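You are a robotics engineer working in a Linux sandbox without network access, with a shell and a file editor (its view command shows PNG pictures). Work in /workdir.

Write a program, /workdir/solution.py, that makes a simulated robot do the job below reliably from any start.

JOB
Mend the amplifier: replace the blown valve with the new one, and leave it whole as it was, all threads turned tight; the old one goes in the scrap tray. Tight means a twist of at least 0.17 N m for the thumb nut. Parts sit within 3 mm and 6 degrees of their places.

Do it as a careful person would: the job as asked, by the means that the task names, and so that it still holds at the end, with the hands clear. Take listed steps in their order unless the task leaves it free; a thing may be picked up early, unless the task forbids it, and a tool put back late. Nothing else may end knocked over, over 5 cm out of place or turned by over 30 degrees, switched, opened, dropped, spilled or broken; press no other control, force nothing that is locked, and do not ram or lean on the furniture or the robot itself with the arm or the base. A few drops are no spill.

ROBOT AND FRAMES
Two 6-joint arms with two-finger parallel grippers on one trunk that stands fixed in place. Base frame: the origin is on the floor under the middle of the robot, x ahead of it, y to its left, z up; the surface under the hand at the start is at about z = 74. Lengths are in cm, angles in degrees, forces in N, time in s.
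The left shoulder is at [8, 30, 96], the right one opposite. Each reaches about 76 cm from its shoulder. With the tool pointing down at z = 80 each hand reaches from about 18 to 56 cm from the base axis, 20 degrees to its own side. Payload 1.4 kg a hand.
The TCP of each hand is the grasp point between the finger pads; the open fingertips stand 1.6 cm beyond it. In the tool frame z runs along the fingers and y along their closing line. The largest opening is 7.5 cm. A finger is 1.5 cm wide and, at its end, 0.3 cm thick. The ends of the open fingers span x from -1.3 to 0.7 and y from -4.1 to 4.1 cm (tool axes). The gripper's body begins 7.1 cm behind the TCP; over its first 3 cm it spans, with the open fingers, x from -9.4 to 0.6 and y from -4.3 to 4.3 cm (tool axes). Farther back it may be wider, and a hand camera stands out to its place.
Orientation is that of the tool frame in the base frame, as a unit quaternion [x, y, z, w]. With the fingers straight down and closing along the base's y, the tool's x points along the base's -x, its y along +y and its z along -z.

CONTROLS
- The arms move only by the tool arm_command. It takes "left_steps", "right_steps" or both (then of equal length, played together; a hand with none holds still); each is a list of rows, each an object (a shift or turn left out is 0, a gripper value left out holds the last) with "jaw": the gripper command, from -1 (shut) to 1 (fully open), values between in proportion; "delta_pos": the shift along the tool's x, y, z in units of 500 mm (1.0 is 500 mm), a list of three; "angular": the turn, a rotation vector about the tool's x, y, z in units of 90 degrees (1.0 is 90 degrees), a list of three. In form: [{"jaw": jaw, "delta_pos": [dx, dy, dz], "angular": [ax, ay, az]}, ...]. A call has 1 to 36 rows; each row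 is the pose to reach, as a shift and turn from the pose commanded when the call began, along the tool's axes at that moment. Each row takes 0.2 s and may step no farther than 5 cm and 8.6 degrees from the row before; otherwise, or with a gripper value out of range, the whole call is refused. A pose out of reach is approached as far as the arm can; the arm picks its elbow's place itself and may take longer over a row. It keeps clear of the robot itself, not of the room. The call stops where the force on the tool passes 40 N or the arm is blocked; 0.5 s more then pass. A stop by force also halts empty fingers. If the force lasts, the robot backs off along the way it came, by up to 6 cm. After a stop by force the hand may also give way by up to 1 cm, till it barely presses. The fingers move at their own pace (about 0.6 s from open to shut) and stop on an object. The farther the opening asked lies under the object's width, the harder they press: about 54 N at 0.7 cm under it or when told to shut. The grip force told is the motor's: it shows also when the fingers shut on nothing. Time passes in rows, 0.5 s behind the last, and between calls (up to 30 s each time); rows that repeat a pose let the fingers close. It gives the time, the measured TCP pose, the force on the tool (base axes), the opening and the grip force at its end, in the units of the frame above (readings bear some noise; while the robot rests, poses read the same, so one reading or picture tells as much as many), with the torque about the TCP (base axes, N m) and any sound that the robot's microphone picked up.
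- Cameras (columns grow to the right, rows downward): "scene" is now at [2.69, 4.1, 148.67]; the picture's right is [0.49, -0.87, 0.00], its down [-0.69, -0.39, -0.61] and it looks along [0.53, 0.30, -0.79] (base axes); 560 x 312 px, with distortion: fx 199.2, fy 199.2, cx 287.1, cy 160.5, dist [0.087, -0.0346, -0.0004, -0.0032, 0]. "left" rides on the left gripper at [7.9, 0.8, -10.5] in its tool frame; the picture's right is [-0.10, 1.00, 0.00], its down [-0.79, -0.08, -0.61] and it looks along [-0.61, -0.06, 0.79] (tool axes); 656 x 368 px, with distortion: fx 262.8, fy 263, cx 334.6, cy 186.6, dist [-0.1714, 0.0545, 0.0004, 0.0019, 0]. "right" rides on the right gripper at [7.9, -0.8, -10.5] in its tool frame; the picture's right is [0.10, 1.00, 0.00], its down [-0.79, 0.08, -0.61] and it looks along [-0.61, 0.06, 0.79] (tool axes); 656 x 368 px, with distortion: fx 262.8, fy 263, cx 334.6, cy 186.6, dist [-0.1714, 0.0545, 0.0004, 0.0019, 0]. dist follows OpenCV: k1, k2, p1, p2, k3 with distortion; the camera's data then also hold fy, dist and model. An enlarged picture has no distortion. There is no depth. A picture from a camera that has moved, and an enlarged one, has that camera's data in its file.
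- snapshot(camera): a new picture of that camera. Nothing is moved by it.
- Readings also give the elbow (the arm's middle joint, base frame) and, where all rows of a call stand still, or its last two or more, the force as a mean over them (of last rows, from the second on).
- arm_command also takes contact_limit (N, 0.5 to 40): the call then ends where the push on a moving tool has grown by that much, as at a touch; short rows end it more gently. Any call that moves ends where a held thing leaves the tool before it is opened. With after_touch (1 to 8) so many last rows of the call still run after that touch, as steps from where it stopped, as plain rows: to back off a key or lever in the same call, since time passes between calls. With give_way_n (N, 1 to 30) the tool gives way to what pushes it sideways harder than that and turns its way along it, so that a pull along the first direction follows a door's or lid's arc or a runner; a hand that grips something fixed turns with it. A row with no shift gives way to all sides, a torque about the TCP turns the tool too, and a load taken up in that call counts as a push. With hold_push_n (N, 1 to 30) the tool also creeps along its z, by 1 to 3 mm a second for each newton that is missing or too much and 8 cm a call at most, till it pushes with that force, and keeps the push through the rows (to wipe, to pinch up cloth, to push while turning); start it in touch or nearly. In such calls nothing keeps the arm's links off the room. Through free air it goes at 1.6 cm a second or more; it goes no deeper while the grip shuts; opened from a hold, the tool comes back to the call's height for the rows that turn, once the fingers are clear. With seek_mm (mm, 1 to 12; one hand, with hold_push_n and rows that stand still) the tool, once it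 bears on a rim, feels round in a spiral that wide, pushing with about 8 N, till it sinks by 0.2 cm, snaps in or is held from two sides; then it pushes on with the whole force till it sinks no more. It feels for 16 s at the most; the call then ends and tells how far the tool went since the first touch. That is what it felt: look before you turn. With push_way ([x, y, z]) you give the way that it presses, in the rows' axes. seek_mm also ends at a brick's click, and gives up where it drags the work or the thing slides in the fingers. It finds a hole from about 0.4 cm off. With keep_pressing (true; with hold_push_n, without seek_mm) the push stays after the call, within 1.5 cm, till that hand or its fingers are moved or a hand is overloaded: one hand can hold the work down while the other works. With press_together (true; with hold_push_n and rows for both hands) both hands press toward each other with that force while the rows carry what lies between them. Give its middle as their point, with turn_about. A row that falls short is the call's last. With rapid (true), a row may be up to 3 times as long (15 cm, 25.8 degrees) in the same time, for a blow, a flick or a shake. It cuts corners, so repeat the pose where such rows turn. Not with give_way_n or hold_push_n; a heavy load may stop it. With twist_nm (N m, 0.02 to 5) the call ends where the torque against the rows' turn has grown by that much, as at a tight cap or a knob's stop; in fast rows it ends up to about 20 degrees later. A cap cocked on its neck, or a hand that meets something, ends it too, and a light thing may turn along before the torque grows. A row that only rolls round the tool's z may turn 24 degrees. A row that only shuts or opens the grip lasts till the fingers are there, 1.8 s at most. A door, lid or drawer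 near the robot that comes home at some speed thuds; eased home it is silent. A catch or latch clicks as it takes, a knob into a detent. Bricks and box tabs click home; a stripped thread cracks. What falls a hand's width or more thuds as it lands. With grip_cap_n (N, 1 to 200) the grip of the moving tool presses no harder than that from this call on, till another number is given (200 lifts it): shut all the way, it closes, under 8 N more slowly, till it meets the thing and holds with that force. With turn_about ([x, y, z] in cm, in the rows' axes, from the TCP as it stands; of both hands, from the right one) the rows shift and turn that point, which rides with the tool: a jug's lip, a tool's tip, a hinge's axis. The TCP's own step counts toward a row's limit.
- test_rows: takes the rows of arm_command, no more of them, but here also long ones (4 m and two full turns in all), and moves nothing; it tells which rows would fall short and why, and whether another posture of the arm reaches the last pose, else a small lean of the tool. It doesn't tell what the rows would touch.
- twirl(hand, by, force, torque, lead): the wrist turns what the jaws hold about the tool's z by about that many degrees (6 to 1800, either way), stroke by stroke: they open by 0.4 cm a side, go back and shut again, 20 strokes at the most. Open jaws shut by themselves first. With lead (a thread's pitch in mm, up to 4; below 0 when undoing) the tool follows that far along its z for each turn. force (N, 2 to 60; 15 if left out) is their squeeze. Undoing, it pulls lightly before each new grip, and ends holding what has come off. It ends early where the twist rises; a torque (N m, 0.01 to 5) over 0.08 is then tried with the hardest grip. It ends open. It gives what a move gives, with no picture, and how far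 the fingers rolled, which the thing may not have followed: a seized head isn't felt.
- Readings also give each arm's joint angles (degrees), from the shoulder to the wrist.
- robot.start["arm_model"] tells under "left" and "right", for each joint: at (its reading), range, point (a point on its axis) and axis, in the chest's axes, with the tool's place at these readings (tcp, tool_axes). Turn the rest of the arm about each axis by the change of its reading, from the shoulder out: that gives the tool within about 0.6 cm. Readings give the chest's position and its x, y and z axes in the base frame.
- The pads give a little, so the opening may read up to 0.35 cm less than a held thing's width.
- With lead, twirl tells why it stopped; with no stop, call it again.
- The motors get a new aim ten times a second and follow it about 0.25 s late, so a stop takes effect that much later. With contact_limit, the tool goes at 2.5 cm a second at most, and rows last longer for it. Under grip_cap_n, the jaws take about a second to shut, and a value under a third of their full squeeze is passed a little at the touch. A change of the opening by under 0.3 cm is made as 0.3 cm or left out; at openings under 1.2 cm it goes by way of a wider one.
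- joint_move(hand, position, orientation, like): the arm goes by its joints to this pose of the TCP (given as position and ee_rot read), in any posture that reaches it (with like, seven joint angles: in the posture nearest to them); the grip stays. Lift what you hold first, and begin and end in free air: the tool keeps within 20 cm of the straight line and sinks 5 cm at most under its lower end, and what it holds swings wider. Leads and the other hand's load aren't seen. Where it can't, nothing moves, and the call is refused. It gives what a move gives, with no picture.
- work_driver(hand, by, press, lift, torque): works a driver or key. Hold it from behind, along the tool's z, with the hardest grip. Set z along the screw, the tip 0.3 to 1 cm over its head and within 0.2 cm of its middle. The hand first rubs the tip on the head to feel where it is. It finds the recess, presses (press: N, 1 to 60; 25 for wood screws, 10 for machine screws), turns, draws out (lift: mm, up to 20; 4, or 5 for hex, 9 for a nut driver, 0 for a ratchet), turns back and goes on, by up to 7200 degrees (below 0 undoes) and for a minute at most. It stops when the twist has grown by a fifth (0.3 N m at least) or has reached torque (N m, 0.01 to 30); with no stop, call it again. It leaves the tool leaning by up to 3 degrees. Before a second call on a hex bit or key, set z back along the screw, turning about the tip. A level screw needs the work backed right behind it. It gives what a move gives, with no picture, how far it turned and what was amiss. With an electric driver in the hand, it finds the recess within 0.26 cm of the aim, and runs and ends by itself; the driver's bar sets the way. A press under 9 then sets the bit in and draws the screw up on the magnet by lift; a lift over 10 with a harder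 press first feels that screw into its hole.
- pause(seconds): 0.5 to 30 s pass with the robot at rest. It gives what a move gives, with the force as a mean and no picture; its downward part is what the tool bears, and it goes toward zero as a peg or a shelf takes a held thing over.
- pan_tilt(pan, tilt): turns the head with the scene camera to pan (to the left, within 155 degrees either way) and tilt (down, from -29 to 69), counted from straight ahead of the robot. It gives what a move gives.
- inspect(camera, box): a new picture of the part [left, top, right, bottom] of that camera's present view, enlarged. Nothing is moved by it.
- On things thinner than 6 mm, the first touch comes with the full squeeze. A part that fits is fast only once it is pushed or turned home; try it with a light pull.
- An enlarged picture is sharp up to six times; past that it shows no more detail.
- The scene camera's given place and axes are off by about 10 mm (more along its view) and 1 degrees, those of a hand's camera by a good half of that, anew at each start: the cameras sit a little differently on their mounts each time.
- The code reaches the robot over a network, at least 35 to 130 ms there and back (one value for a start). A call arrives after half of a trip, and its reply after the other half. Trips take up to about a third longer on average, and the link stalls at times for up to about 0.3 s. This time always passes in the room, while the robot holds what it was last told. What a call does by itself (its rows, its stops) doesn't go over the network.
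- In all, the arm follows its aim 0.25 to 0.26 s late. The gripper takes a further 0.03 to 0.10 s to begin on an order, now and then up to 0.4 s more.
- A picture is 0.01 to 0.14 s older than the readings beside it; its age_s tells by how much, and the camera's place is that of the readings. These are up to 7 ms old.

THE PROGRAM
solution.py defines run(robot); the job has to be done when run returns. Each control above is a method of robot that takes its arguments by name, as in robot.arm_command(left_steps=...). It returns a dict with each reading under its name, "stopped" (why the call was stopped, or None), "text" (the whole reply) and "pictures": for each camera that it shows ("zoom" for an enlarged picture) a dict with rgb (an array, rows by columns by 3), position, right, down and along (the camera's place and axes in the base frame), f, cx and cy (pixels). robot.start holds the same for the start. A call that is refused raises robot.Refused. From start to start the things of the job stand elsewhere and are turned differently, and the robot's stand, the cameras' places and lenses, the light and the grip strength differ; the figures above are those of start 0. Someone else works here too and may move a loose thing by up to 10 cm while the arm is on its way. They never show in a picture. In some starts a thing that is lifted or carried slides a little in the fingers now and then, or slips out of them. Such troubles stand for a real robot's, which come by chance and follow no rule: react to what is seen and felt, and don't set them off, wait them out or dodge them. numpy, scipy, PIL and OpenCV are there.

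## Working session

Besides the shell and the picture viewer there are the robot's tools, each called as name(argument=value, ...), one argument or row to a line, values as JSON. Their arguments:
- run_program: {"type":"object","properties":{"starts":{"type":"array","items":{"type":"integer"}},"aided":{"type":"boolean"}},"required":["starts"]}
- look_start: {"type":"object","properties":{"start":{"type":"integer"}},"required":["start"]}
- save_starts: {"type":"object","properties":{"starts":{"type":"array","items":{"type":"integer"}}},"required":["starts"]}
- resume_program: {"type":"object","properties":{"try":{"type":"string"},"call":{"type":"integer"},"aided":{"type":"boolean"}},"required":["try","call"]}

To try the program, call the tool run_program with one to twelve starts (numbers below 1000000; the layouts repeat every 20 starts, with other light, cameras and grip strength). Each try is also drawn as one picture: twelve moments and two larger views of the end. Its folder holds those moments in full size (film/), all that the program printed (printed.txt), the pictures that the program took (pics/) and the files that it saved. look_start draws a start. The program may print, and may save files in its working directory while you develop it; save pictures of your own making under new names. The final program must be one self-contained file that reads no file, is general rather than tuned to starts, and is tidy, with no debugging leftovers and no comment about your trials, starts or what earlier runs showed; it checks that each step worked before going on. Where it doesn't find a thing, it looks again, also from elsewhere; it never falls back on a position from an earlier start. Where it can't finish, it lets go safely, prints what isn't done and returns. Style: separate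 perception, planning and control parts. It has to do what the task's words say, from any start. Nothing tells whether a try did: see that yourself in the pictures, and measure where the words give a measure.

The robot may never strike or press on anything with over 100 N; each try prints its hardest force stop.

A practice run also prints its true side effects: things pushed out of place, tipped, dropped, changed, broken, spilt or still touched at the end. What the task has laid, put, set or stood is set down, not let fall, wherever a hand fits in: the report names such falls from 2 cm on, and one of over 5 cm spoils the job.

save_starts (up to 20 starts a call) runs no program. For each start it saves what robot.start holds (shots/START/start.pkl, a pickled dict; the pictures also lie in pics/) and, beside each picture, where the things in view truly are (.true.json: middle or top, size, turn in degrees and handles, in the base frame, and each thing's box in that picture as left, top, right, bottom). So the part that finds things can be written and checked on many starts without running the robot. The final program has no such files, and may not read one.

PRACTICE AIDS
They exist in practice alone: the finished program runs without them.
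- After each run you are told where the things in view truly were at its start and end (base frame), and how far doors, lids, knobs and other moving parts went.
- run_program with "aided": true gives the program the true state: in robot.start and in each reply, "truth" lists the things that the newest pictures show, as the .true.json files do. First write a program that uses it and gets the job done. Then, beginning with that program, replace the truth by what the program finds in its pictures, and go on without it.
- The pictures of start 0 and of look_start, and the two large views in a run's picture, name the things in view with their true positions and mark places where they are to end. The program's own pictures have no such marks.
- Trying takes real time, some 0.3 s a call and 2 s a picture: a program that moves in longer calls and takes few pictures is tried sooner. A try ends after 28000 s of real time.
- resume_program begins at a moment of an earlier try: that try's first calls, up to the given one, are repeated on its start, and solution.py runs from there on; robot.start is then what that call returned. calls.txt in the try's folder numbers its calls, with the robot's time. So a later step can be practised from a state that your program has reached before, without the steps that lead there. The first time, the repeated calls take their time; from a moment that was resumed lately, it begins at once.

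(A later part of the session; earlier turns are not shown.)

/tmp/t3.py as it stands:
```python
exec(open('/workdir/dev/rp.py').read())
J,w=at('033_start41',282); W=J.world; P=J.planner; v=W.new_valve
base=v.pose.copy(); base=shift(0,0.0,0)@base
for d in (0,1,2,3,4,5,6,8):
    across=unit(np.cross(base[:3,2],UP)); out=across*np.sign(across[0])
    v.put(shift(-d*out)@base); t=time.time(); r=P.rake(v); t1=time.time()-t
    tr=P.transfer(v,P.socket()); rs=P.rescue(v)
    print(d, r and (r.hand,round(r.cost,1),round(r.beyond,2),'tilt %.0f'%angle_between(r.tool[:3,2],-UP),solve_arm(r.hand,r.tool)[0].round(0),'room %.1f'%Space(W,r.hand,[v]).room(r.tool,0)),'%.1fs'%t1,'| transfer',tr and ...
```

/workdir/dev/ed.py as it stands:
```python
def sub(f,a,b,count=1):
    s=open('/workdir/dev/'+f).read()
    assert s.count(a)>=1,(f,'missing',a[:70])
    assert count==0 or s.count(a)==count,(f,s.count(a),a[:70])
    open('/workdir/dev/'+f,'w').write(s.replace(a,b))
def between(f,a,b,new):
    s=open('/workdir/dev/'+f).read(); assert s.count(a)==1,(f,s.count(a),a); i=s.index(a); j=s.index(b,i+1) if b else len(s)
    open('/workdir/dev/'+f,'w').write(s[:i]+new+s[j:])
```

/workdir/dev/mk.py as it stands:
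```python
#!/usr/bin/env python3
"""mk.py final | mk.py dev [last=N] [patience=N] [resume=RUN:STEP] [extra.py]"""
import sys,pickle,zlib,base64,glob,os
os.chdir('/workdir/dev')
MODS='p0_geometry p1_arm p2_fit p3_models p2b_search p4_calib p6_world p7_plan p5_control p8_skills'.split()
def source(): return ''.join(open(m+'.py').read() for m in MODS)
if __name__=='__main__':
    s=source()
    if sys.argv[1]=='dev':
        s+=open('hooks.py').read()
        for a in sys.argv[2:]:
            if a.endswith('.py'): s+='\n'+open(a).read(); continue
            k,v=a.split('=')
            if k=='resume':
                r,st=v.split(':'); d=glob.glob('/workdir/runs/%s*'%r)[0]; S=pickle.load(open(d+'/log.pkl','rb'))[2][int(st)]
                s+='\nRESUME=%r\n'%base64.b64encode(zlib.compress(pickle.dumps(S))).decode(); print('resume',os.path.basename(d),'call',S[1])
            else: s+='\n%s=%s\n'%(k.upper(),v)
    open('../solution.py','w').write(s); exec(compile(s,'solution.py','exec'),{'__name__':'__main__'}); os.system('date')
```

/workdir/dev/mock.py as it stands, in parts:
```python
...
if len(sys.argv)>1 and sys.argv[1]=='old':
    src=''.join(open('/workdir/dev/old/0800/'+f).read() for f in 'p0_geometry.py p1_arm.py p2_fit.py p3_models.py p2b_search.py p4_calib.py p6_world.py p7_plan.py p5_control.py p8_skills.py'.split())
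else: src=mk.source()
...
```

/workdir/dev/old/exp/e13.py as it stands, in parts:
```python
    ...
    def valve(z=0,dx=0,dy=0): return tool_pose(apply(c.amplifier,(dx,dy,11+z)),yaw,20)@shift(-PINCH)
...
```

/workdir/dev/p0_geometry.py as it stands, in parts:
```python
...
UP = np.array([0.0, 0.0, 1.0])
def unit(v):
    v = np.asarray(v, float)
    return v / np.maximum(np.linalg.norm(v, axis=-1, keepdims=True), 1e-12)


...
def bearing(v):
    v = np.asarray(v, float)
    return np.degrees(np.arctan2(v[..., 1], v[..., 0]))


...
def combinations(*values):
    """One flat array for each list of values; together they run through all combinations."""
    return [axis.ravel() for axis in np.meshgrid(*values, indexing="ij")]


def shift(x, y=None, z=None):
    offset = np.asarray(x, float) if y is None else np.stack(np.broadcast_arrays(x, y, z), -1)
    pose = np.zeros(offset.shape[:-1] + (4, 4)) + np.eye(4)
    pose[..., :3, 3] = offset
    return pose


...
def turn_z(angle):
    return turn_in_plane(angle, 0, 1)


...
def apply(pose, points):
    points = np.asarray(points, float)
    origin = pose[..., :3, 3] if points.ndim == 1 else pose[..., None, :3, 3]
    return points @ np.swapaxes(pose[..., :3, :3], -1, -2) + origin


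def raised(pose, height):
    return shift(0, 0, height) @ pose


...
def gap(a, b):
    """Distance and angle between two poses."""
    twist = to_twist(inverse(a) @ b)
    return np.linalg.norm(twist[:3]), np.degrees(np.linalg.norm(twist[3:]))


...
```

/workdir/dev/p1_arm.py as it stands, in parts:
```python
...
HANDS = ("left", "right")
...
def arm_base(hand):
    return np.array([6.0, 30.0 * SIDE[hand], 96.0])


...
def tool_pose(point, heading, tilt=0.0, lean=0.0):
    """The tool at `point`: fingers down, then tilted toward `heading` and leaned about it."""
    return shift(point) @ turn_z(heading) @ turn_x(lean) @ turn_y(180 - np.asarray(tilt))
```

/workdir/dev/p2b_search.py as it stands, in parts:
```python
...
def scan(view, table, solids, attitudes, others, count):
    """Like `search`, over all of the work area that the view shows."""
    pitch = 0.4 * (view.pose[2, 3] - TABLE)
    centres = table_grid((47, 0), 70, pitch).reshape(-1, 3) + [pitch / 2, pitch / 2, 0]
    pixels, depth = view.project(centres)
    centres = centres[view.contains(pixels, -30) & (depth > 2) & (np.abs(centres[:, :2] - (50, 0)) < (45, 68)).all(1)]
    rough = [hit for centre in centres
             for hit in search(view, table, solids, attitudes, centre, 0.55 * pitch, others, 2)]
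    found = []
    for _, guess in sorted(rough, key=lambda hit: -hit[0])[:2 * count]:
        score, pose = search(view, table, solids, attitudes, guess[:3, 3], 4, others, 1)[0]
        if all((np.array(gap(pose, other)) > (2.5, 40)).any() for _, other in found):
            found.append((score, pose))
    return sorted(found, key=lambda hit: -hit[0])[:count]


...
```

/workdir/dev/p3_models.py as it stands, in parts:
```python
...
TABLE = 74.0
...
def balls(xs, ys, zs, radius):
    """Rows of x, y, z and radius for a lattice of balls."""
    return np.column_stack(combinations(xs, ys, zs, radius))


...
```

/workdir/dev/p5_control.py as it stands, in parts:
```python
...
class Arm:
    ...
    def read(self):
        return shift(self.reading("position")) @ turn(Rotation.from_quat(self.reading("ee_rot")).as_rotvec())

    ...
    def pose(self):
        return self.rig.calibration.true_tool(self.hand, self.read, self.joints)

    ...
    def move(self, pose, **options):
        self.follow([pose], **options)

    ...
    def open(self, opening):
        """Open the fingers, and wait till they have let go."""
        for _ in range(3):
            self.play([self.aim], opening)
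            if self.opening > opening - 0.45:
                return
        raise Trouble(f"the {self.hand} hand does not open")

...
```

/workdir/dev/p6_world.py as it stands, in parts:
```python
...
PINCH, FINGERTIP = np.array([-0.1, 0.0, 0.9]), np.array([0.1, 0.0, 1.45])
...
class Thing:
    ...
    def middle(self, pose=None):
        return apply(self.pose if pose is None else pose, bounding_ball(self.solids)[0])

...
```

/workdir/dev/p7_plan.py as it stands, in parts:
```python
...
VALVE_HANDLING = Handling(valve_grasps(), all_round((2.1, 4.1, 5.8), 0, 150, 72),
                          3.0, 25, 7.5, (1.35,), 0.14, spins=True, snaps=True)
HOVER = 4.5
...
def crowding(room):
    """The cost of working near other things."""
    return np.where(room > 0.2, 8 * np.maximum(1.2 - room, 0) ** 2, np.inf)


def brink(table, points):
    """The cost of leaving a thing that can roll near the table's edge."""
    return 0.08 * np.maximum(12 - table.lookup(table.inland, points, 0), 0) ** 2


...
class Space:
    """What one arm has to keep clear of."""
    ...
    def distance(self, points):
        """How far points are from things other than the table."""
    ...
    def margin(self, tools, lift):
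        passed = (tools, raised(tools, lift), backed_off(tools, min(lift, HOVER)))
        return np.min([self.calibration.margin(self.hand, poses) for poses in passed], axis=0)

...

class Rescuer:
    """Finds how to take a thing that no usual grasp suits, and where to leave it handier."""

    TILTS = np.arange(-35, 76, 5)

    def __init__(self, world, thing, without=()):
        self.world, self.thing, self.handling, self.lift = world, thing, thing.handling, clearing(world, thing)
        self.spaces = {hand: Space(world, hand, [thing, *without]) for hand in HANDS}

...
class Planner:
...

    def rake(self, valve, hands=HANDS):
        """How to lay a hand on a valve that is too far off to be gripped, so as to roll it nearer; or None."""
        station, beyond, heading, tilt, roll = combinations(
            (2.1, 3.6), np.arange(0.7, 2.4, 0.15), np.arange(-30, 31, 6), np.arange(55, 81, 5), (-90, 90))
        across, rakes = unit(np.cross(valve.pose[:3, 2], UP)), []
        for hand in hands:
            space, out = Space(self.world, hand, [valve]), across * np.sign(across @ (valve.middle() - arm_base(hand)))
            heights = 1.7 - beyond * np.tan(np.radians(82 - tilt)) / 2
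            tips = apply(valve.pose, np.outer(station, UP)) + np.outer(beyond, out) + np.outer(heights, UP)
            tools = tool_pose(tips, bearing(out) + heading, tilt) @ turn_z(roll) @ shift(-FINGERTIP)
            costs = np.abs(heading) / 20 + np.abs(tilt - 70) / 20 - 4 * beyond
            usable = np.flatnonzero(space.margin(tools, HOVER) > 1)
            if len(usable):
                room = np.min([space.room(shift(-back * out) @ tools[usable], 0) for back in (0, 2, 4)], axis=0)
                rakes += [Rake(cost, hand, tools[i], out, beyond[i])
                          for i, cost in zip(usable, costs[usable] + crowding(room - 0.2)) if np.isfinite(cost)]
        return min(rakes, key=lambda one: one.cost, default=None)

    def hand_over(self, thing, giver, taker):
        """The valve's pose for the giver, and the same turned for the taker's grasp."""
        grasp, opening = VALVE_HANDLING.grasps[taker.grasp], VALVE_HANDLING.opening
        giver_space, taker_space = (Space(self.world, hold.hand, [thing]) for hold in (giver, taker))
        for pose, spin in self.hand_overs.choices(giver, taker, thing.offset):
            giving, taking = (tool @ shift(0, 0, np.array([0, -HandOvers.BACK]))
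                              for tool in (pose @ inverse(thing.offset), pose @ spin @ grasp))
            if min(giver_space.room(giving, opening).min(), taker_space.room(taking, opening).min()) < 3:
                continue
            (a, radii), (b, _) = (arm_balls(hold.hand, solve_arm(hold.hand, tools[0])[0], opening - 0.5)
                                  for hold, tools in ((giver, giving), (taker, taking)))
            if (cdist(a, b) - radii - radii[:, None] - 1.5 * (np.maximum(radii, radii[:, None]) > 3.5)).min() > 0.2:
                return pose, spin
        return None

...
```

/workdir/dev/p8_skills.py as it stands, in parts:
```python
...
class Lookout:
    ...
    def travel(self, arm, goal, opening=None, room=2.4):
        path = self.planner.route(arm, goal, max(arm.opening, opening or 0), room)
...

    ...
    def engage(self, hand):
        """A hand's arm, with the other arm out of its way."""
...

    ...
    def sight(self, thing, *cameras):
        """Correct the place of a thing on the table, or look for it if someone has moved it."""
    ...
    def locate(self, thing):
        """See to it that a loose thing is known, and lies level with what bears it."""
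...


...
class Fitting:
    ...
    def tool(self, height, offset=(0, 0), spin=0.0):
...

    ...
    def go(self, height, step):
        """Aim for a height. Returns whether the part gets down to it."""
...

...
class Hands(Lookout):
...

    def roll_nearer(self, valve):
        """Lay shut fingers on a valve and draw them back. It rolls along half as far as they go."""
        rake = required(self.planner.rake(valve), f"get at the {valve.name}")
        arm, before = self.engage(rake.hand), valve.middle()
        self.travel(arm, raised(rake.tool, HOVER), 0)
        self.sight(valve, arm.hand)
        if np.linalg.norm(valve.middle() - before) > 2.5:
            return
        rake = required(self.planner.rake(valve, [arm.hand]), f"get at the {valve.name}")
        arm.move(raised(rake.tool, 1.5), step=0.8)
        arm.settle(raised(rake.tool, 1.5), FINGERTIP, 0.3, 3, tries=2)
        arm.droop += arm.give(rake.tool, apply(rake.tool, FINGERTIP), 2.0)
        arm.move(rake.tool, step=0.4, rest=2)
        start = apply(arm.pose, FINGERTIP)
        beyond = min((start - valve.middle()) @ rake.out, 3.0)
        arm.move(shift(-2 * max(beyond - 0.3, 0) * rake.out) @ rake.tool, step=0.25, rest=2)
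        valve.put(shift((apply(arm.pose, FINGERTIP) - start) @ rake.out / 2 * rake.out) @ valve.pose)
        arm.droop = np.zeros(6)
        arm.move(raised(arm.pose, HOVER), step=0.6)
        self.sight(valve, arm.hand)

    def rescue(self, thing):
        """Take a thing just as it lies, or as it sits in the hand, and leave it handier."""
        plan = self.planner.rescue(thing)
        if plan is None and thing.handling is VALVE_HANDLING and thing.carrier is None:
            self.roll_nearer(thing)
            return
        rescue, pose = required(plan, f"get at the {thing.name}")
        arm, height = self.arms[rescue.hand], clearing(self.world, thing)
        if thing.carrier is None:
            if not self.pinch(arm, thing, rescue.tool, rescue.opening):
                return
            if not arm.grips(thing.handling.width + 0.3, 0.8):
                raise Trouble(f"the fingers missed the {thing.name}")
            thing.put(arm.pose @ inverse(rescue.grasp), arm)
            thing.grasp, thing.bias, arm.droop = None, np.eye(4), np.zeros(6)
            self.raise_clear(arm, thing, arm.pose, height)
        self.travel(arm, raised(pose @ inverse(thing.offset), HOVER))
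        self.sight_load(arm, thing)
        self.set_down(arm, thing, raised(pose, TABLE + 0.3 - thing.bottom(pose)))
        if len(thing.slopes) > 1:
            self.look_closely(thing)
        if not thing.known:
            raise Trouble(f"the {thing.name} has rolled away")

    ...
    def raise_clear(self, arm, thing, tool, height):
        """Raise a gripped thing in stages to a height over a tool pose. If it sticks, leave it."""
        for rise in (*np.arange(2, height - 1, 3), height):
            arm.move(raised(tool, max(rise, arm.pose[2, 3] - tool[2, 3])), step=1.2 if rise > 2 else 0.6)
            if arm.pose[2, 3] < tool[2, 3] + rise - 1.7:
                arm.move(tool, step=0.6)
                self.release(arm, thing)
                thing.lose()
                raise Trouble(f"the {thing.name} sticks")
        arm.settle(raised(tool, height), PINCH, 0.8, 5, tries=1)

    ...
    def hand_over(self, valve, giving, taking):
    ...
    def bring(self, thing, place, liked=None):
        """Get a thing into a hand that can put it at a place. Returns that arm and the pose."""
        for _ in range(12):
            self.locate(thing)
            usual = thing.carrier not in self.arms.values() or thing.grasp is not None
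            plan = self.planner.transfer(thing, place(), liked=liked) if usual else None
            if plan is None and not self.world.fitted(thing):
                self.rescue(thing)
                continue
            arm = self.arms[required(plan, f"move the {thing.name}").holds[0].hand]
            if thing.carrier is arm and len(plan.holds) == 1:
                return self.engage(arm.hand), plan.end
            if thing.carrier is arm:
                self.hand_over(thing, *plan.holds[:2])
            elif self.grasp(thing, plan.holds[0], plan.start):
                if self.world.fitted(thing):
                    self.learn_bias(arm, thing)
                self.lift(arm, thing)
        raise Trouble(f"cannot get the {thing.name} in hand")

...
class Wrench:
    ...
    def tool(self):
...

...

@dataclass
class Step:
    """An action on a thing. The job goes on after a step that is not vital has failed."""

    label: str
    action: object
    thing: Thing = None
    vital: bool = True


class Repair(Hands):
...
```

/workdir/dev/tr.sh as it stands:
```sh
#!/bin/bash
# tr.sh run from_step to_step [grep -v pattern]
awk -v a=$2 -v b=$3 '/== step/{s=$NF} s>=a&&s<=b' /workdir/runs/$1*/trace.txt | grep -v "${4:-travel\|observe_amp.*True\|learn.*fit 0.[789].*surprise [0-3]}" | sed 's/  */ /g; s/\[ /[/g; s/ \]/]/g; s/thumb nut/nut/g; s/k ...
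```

```bash
cd /workdir/dev; W=200 ./tr.sh 037_start41 7 7 'learn|observe' | head -90
```

```text
 277 429.1 == step 7
 277 429.1 fit_part(new)
 277 429.1 bring(new, ., None)
 277 429.1 transfer(new, .) -> None 
 277 429.1 rescue(new)
 277 429.1 rescue(new) -> None 
 277 429.1 roll_nearer(new)
 278 435.5 travel(right, @[80.4 -18. 82.], 0) -> None 
 279 435.5 fit_resting(view279, new, @[78.8 -15.1 75.7], 0.60, 4) -> fit 0.78/128 
 279 435.5 sight(new, right) -> new at [79.67 -19.71 74.96] err [-0.43 -1.81 -0.64] tilt 92.4/92 
 280 437.4 move tip-goal [0.06 0.16 0.39] tip-valve [2.16 1.29 3.36] q [8. 90. 34. -18. -4. 89.] F [-16.3 -1.9 5.2]
 282 437.4 truth [([80.1, -17.9, 75.6], -71.0)]
 284 441.8 move tip-goal [-0.06 0.09 -0.31] tip-valve [2.03 1.21 1.16] q [8. 94. 29. -16. -4. 89.] F [4.4 1.7 1.4]
 286 441.8 truth [([80.1, -17.9, 75.5], -25.0)]
 287 446.3 move tip-goal [0.11 0.21 0.05] tip-valve [-1.6 0.01 1.52] q [7. 80. 61. -35. -3. 89.] F [3.1 1.1 1.2]
 289 446.3 truth [([78.6, -18.4, 75.5], -160.0)]
 290 449.9 move tip-goal [-0.16 -0.05 -0.71] tip-valve [0.04 0.59 5.31] q [7. 73. 65. -32. -3. 89.] F [4.8 1. 0.2]
 292 449.9 truth [([78.8, -18.4, 75.6], -160.0)]
 293 449.9 fit_resting(view293, new, @[76.6 -16.6 75.1], 0.60, 4) -> fit 0.84/140 
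 293 449.9 sight(new, right) -> new at [78.25 -20.46 74.92] err [-0.55 -2.06 -0.68] tilt 92.5/92 
 293 449.9 -> new at [78.25 -20.46 74.92] err [-0.55 -2.06 -0.68] tilt 92.5/92 
 293 449.9 -> new at [78.25 -20.46 74.92] err [-0.55 -2.06 -0.68] tilt 92.5/92 
 293 449.9 transfer(new, .) -> None 
 293 449.9 rescue(new)
 293 449.9 rescue(new) -> None 
 293 449.9 roll_nearer(new)
 294 452.3 travel(right, @[78.7 -18.5 82.1], 0) -> None 
 295 452.3 fit_resting(view295, new, @[77.1 -16.6 75.7], 0.60, 4) -> fit 0.86/134 
 295 452.3 sight(new, right) -> new at [78.85 -20.61 75.53] err [0.05 -2.21 -0.07] tilt 92.2/92 
 296 454.2 move tip-goal [0.12 -0.09 0.48] tip-valve [1.86 2.37 3.5] q [6. 86. 39. -20. 6. 85.] F [11.1 -0.5 -5.]
 298 454.2 truth [([78.8, -18.4, 75.6], -160.0)]
 300 458.5 move tip-goal [-0.37 -0.02 -0.87] tip-valve [1.37 2.44 0.65] q [6. 90. 38. -20. 6. 86.] F [-2.3 -0.8 2.7]
 302 458.5 truth [([78.8, -18.4, 75.5], -160.0)]
 303 462.4 move tip-goal [-0.04 0.03 -0.58] tip-valve [-1.55 1.55 0.95] q [5. 80. 61. -34. 6. 86.] F [5.4 1.3 0.]
 305 462.4 truth [([77.4, -18.7, 75.6], -164.0)]
 306 465.9 move tip-goal [-0.08 0.12 -0.47] tip-valve [-0.17 2.09 4.98] q [5. 72. 65. -30. 6. 86.] F [12.4 -0.3 -4.1]
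 308 465.9 truth [([77.2, -18.8, 75.5], -164.0)]
 309 465.9 fit_resting(view309, new, @[76.3 -17.2 75.7], 0.60, 4) -> fit 0.87/146 
 309 465.9 sight(new, right) -> new at [76.69 -20.73 74.92] err [-0.51 -1.93 -0.58] tilt 92.3/92 
 309 465.9 -> new at [76.69 -20.73 74.92] err [-0.51 -1.93 -0.58] tilt 92.3/92 
 309 465.9 -> new at [76.69 -20.73 74.92] err [-0.51 -1.93 -0.58] tilt 92.3/92 
 309 465.9 transfer(new, .) -> None 
 309 465.9 rescue(new)
 309 465.9 rescue(new) -> None 
 309 465.9 roll_nearer(new)
 310 468.3 travel(right, @[77.2 -18.7 82.1], 0) -> None 
 311 468.3 fit_resting(view311, new, @[75.7 -16.9 75.7], 0.60, 4) -> fit 0.84/125 
 311 468.3 sight(new, right) -> new at [76.73 -20.96 74.83] err [-0.47 -2.16 -0.67] tilt 92.4/92 
 312 470.6 move tip-goal [-0. 0.1 0.5] tip-valve [1.83 2.48 3.42] q [5. 80. 48. -18. 11. 83.] F [-14.8 -1.4 4.3]
 314 470.6 truth [([77.2, -18.8, 75.5], -164.0)]
 316 474.7 move tip-goal [0.03 0.09 -0.17] tip-valve [1.86 2.47 1.25] q [5. 84. 45. -18. 11. 82.] F [-2.2 -0.4 3.6]
 318 474.7 truth [([77.4, -18.8, 75.5], -164.0)]
 319 479.2 move tip-goal [0.51 0.2 0.3] tip-valve [-1.73 1.57 1.72] q [4. 74. 68. -32. 11. 82.] F [3.2 1.3 1.2]
 321 479.2 truth [([75.6, -19.2, 75.6], -165.0)]
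 322 482.8 move tip-goal [-0.15 -0. -0.51] tip-valve [-0.09 2.02 5.71] q [4. 67. 72. -29. 11. 82.] F [3. 1.4 -2.4]
 324 482.8 truth [([75.4, -19.4, 75.5], -173.0)]
 325 482.8 fit_resting(view325, new, @[74. -17.5 75.], 0.60, 4) -> fit 0.88/138 
 325 482.8 sight(new, right) -> new at [74.88 -21.32 74.92] err [-0.52 -1.92 -0.58] tilt 92.3/92 
 325 482.8 -> new at [74.88 -21.32 74.92] err [-0.52 -1.92 -0.58] tilt 92.3/92 
 325 482.8 -> new at [74.88 -21.32 74.92] err [-0.52 -1.92 -0.58] tilt 92.3/92 
 325 482.8 transfer(new, .) -> None 
 325 482.8 rescue(new)
 325 482.8 rescue(new) -> (right cost 81 open 5.3 pinch [-0.59 -0.14 1.87] tilt 52,@[47.2 -6.7 76.3]) 
 326 486.3 travel(right, @[71.6 -20.4 80.5], 5.31) -> None 
 327 486.3 fit_resting(view327, new, @[73.9 -17.4 75.7], 0.60, 4) -> fit 0.79/146 
 327 486.3 sight(new, right) -> new at [74.7 -21.25 74.88] err [-0.7 -1.85 -0.62] tilt 92.2/92 
 329 487.6 fit_resting(view329, new, @[73.7 -17.4 75.], 0.60, 4) -> fit 0.73/144 
 330 487.6 find_on_seat(right, new) -> new at [74.7 -21.25 74.88] err [-0.7 -1.85 -0.62] tilt 92.2/92 
 331 487.6 fit_resting(view331, new, @[72.6 -16.4 75.6], 0.80, 8) -> fit 0.25/40 
 331 487.6 fit_resting(view331, new, @[68. -17.6 75.6], 0.80, 8) -> fit 0.23/45 
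 331 487.6 find_near(right, new, @[71.4 -15.8 75.6]) -> new at [74.7 -21.25 74.88] err [-0.7 -1.85 -0.62] tilt 92.2/92 
 332 487.6 fit_resting(view332, new, @[100.5 -76.4 75.6], 0.80, 8) -> fit 0.10/9 
 332 487.6 fit_resting(view332, new, @[99.2 -74.3 75.6], 0.80, 8) -> fit 0.10/9 
 332 487.6 find_near(right, new, @[99.5 -75.2 75.6]) -> new at [74.7 -21.25 74.88] err [-0.7 -1.85 -0.62] tilt 92.2/92 
 332 487.6 find_in(view330, new) -> new at [74.7 -21.25 74.88] err [-0.7 -1.85 -0.62] tilt 92.2/92 cpu 26.0
 332 487.6 sight(new, right) -> new at [74.68 -21.15 74.92] err [-0.72 -1.75 -0.58] tilt 91.8/92 cpu 26.3
 335 515.7 fit_resting(view335, new, @[73.7 -17.3 75.], 0.60, 4) -> fit 0.78/151 
 335 515.7 seems_moved(right, new) -> False new at [74.68 -21.15 74.92] err [-0.72 -1.75 -0.58] tilt 91.8/92 
 340 521.3 close 25 width 3.33 grip 20.8
 343 525.3 raise_clear new 4.5 lags [1.14 0.95]
 344 530.9 travel(right, @[48.5 -6.5 81.8]) -> None 
 345 530.9 fit_gripped(view345, new, 0.25, 2.50) -> fit 0.65/158 
 345 530.9 fit_gripped(view345, new, 0.80, 12) -> fit 0.72/174 
 345 530.9 sight_load(right, new) -> new at [50.9 -7.01 80.12] err [-0.6 -0.61 -0.48] tilt 95.8/82 
 345 530.9 set_down(right, new, @[47.2 -6.7 76.3])
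 351 538.6 release(right, new) -> new at [51.38 -6.85 75.4] err [-0.92 -1.15 -0.1] tilt 94.8/92 
 351 538.6 -> new at [51.38 -6.85 75.4] err [-0.92 -1.15 -0.1] tilt 92.0/92 
 351 538.6 -> new at [51.38 -6.85 75.4] err [-0.92 -1.15 -0.1] tilt 92.0/92 
 351 538.6 transfer(new, .) -> r29>l0 cost 14.4 cpu 2.6
 351 538.6 grasp(new, r29, @[47.4 -6.8 75.7])
```

```bash
cd /workdir/runs; grep -h -o "rescue(new[a-z ]*) -> (.*" 03[2-5]*/trace.txt | sort | uniq | head -20; grep -l "rescue(new[a-z ]*) -> (" 03[2-5]*/trace.txt; cd ../dev;  W=200 ./tr.sh 037_start41 7 7 'learn|observe|travel' | tail -n +84 | head -40
```

```text
rescue(new valve) -> (left cost 62 open 4.3 pinch [-0.2  -0.    4.09] tilt 52,@[51.8 -8.  75.9])  
035_start85/trace.txt
 345 530.9 sight_load(right, new) -> new at [50.9 -7.01 80.12] err [-0.6 -0.61 -0.48] tilt 95.8/82 
 345 530.9 set_down(right, new, @[47.2 -6.7 76.3])
 351 538.6 release(right, new) -> new at [51.38 -6.85 75.4] err [-0.92 -1.15 -0.1] tilt 94.8/92 
 351 538.6 -> new at [51.38 -6.85 75.4] err [-0.92 -1.15 -0.1] tilt 92.0/92 
 351 538.6 -> new at [51.38 -6.85 75.4] err [-0.92 -1.15 -0.1] tilt 92.0/92 
 351 538.6 transfer(new, .) -> r29>l0 cost 14.4 cpu 2.6
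 351 538.6 grasp(new, r29, @[47.4 -6.8 75.7])
 352 542.6 travel(right, @[49.2 -6.8 80.9], 5.35) -> None 
 353 542.6 fit_resting(view353, new, @[47.4 -6.8 75.7], 0.60, 4) -> fit 0.90/148 
 353 542.6 sight(new, right) -> new at [52.04 -7.01 75.1] err [-0.26 -1.31 -0.4] tilt 92.8/92 
 353 542.6 -> False new at [52.04 -7.01 75.1] err [-0.26 -1.31 -0.4] tilt 92.8/92 
 353 542.6 transfer(new, .) -> r29>l0 cost 14.6 
 353 542.6 grasp(new, r29, @[48.2 -5.8 75.8])
 354 544.6 travel(right, @[49.8 -6.8 81.], 5.35) -> None 
 355 544.6 fit_resting(view355, new, @[48.2 -5.8 75.8], 0.60, 4) -> fit 0.92/159 
 355 544.6 sight(new, right) -> new at [51.97 -7.1 75.23] err [-0.33 -1.4 -0.27] tilt 93.1/92 
 358 546.5 fit_resting(view358, new, @[48.2 -5.8 75.4], 0.60, 4) -> fit 0.85/158 
 358 546.5 seems_moved(right, new) -> False new at [51.97 -7.1 75.23] err [-0.33 -1.4 -0.27] tilt 93.1/92 
 363 552.3 close 25 width 3.09 grip 20.9
 363 552.3 -> True new at [51.97 -7.1 75.23] err [-0.33 -1.3 -0.27] tilt 93.1/92 
 363 552.3 lift(right, new)
 366 555.5 raise_clear new 4.5 lags [0.61 0.72]
 366 555.5 -> new at [51.9 -7.02 79.9] err [-0.3 -1.22 -0.2] tilt 93.0/92 
 366 555.5 transfer(new, .) -> r29>l0 cost 14.4 
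 366 555.5 hand_over(new, r29, l0)
 367 555.5 fit_gripped(view367, new, 0.25, 2.50) -> fit 0.84/127 
 367 555.5 sight_load(right, new) -> new at [51.91 -7.12 79.7] err [-0.29 -1.32 -0.4] tilt 93.3/92 
 368 560.8 travel(right, @[33.6 -2.1 98.9]) -> None 
 369 566.2 travel(left, @[30.7 6.3 104.2], 4.75) -> None 
 374 571.4 close 25 width 2.82 grip 26.1
 376 574.1 transfer(new, .) -> l0 cost 0.4 
 377 581.2 travel(right, @[23.2 -54.6 102.]) -> None 
 377 581.2 mate(left, new, @[41.8 12.7 79.4])
 378 586.6 travel(left, @[41.6 13. 93.1]) -> None 
 379 586.6 learn left fit 0.83/246 surprise 0.8
 379 586.6 observe_amplifier(view379) -> True 
 380 586.6 fit_gripped(view380, new, 0.25, 2.50) -> fit 0.89/130 
 380 586.6 sight_load(left, new) -> new at [41.83 12.43 90.14] err [0.33 -0.57 0.04] tilt 1.3/2 
 385 592.7 lower (1.75,2.35) -> [-0.01 0.11 1.66] F [6.3 -4.3 0.9] [([41.5, 13.4, 85.0], 2)]
 386 592.7 learn left fit 0.87/261 surprise 1.1
```

```bash
cd /workdir/dev; cat > /tmp/e5.py <<'E'
exec(open('/workdir/dev/ed.py').read())
between('p7_plan.py','    def rake(self, valve, hands=HANDS):','    def hand_over(self, thing, giver, taker):','''    def rake(self, valve):
        """How to lay a hand on a valve that lies far off, so as to roll it nearer; or None."""
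        hand = min(HANDS, key=lambda one: np.linalg.norm(valve.middle() - arm_base(one)))
        away, across = valve.middle() - arm_base(hand), unit(np.cross(valve.pose[:3, 2], UP))
        space, out = Space(self.world, hand, [valve]), across * np.sign(across @ away)
        ahead = apply(shift(-3 * out) @ valve.pose, valve.balls[:, :3])
        if away @ out < 50 or space.distance(ahead).min() < 1.8 or brink(space.table, ahead).max() > 4:
            return None
        station, beyond, heading, tilt, roll = combinations(
            (2.1, 3.6), np.arange(0.7, 2.7, 0.15), np.arange(-30, 31, 6), np.arange(55, 81, 5), (-90, 90))
        heights = 1.7 - beyond * np.tan(np.radians(82 - tilt)) / 2
        tips = apply(valve.pose, np.outer(station, UP)) + np.outer(beyond, out) + np.outer(heights, UP)
        tools = tool_pose(tips, bearing(out) + heading, tilt) @ turn_z(roll) @ shift(-FINGERTIP)
        room = np.min([space.room(shift(-back * out) @ tools, 0) for back in (0, 2.5, 5)], axis=0)
        costs = np.abs(heading) / 20 + np.abs(tilt - 70) / 20 - 4 * beyond + crowding(room - 0.2)
        costs[space.margin(tools, HOVER) < 1] = np.inf
        return Rake(hand, tools[costs.argmin()], out) if np.isfinite(costs.min()) else None

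''')
between('p7_plan.py','''@dataclass
class Rake:''','class Rescuer:','''@dataclass
class Rake:
    """Shut fingers laid over a lying valve. It is to roll against the level direction `out`."""

    hand: str
    tool: np.ndarray
    out: np.ndarray


''')
between('p8_skills.py','    def roll_nearer(self, valve):','        arm.move(raised(rake.tool, 1.5), step=0.8)','''    def roll_nearer(self, valve, rake):
        """Lay shut fingers on a valve and draw them back. It rolls along half as far as they go."""
        arm, planned = self.engage(rake.hand), rake.tool
        self.travel(arm, raised(planned, HOVER), 0)
        self.sight(valve, arm.hand)
        rake = self.planner.rake(valve)
        if rake is None or (np.array(gap(planned, rake.tool)) > (3.5, 25)).any():
            return
''')
sub('p8_skills.py','''        if plan is None and thing.handling is VALVE_HANDLING and thing.carrier is None:
            self.roll_nearer(thing)
            return
''','''        if thing.handling is VALVE_HANDLING and thing.carrier is None and (plan is None or plan[0].cost > 68):
            rake = self.planner.rake(thing)
            if rake:
                self.roll_nearer(thing, rake)
                return
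''')
sub('p8_skills.py','''        for rise in (*np.arange(2, height - 1, 3), height):
            arm.move(raised(tool, max(rise, arm.pose[2, 3] - tool[2, 3])), step=1.2 if rise > 2 else 0.6)
            if arm.pose[2, 3] < tool[2, 3] + rise - 1.7:
''','''        for rise in (*np.arange(2.5, height - 1, 3), height):
            arm.move(raised(tool, max(rise, arm.pose[2, 3] - tool[2, 3])), step=1.2 if rise > 3 else 0.6)
            if arm.pose[2, 3] < tool[2, 3] + rise - 2:
''')
sub('p8_skills.py','''        for _ in range(12):
            self.locate(thing)''','''        for _ in range(16):
            self.locate(thing)''')
sub('p2b_search.py','pitch = 0.4 * (view.pose[2, 3] - TABLE)','pitch = 0.4 * max(view.pose[2, 3] - TABLE, 28)')
E
python3 /tmp/e5.py; sed -i 's/round(r.cost,1),round(r.beyond,2),/round((apply(r.tool,FINGERTIP)-v.middle())@r.out,2),/; s/(0,1,2,3,4,5,6,8)/(-1,0,2,4,6,8,10,14,20)/' /tmp/t3.py; OMP_NUM_THREADS=1 python3 /tmp/t3.py
```

```text
-1 ('right', np.float64(1.15), 'tilt 75', array([  7.,  99.,  24., -17.,  -5.,  91.]), 'room 0.9') 1.0s | transfer None | rescue None
0 ('right', np.float64(1.45), 'tilt 70', array([  5.,  96.,  25., -11.,   2.,  89.]), 'room 1.6') 1.0s | transfer None | rescue None
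2 ('right', np.float64(2.65), 'tilt 70', array([  3.,  95.,  26., -12.,  10.,  86.]), 'room 1.6') 1.0s | transfer None | rescue None
4 ('right', np.float64(2.65), 'tilt 70', array([  3.,  87.,  44., -20.,  16.,  84.]), 'room 1.6') 0.9s | transfer None | rescue 83.4
6 ('right', np.float64(2.65), 'tilt 70', array([  2.,  81.,  57., -27.,  16.,  84.]), 'room 1.6') 0.9s | transfer None | rescue 71.1
8 ('right', np.float64(2.65), 'tilt 70', array([  1.,  77.,  67., -33.,  17.,  84.]), 'room 1.6') 0.8s | transfer None | rescue 63.1
10 ('right', np.float64(2.65), 'tilt 70', array([  1.,  73.,  76., -38.,  18.,  83.]), 'room 1.6') 0.9s | transfer None | rescue 60.1
14 ('right', np.float64(2.65), 'tilt 70', array([ -1.,  67.,  90., -46.,  19.,  83.]), 'room 1.6') 0.8s | transfer 23.4 | rescue 53.3
20 None 0.0s | transfer 16.6 | rescue 47.9
```

```bash
cd /workdir/dev; python3 - <<'E'
exec(open('/workdir/dev/ed.py').read())
sub('p7_plan.py','space.room(shift(-back * out) @ tools, 0) for back in (0, 2.5, 5)]','space.room(shift(np.outer(-back * beyond, out)) @ tools, 0) for back in (0, 1, 2)]')
E
./mk.py dev patience=8; python3 -c "exec(open('/workdir/solution.py').read())"; cat sm.py
```

```text
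#!/usr/bin/env python3
"""sm.py RUN: per-step summary: misses (m), wiggles (w), troubles (T), time"""
import sys,glob,re
for d in sorted(glob.glob('/workdir/runs/%s*/trace.txt'%sys.argv[1])):
    out={}; st=None; t0={}
    for l in open(d):
        m=re.search(r'== step (\d+)',l)
        if m: st=int(m.group(1)); out[st]={'m':0,'w':0,'T':0,'r':0,'h':0}
        elif st is not None:
            o=out[st]; o['m']+='missed(' in l; o['w']+=' wiggle ' in l; o['T']+='TROUBLE' in l; o['r']+=bool(re.search(r' rescue\([^)]*\)$',l.rstrip())); o['h']+='hand_over(' in l
    print(d.split('/')[-2],' '.join('%d:%s'%(s,''.join(k+str(v) for k,v in o.items() if v)) for s,o in out.items() if any(o.values())))
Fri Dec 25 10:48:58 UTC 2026
```

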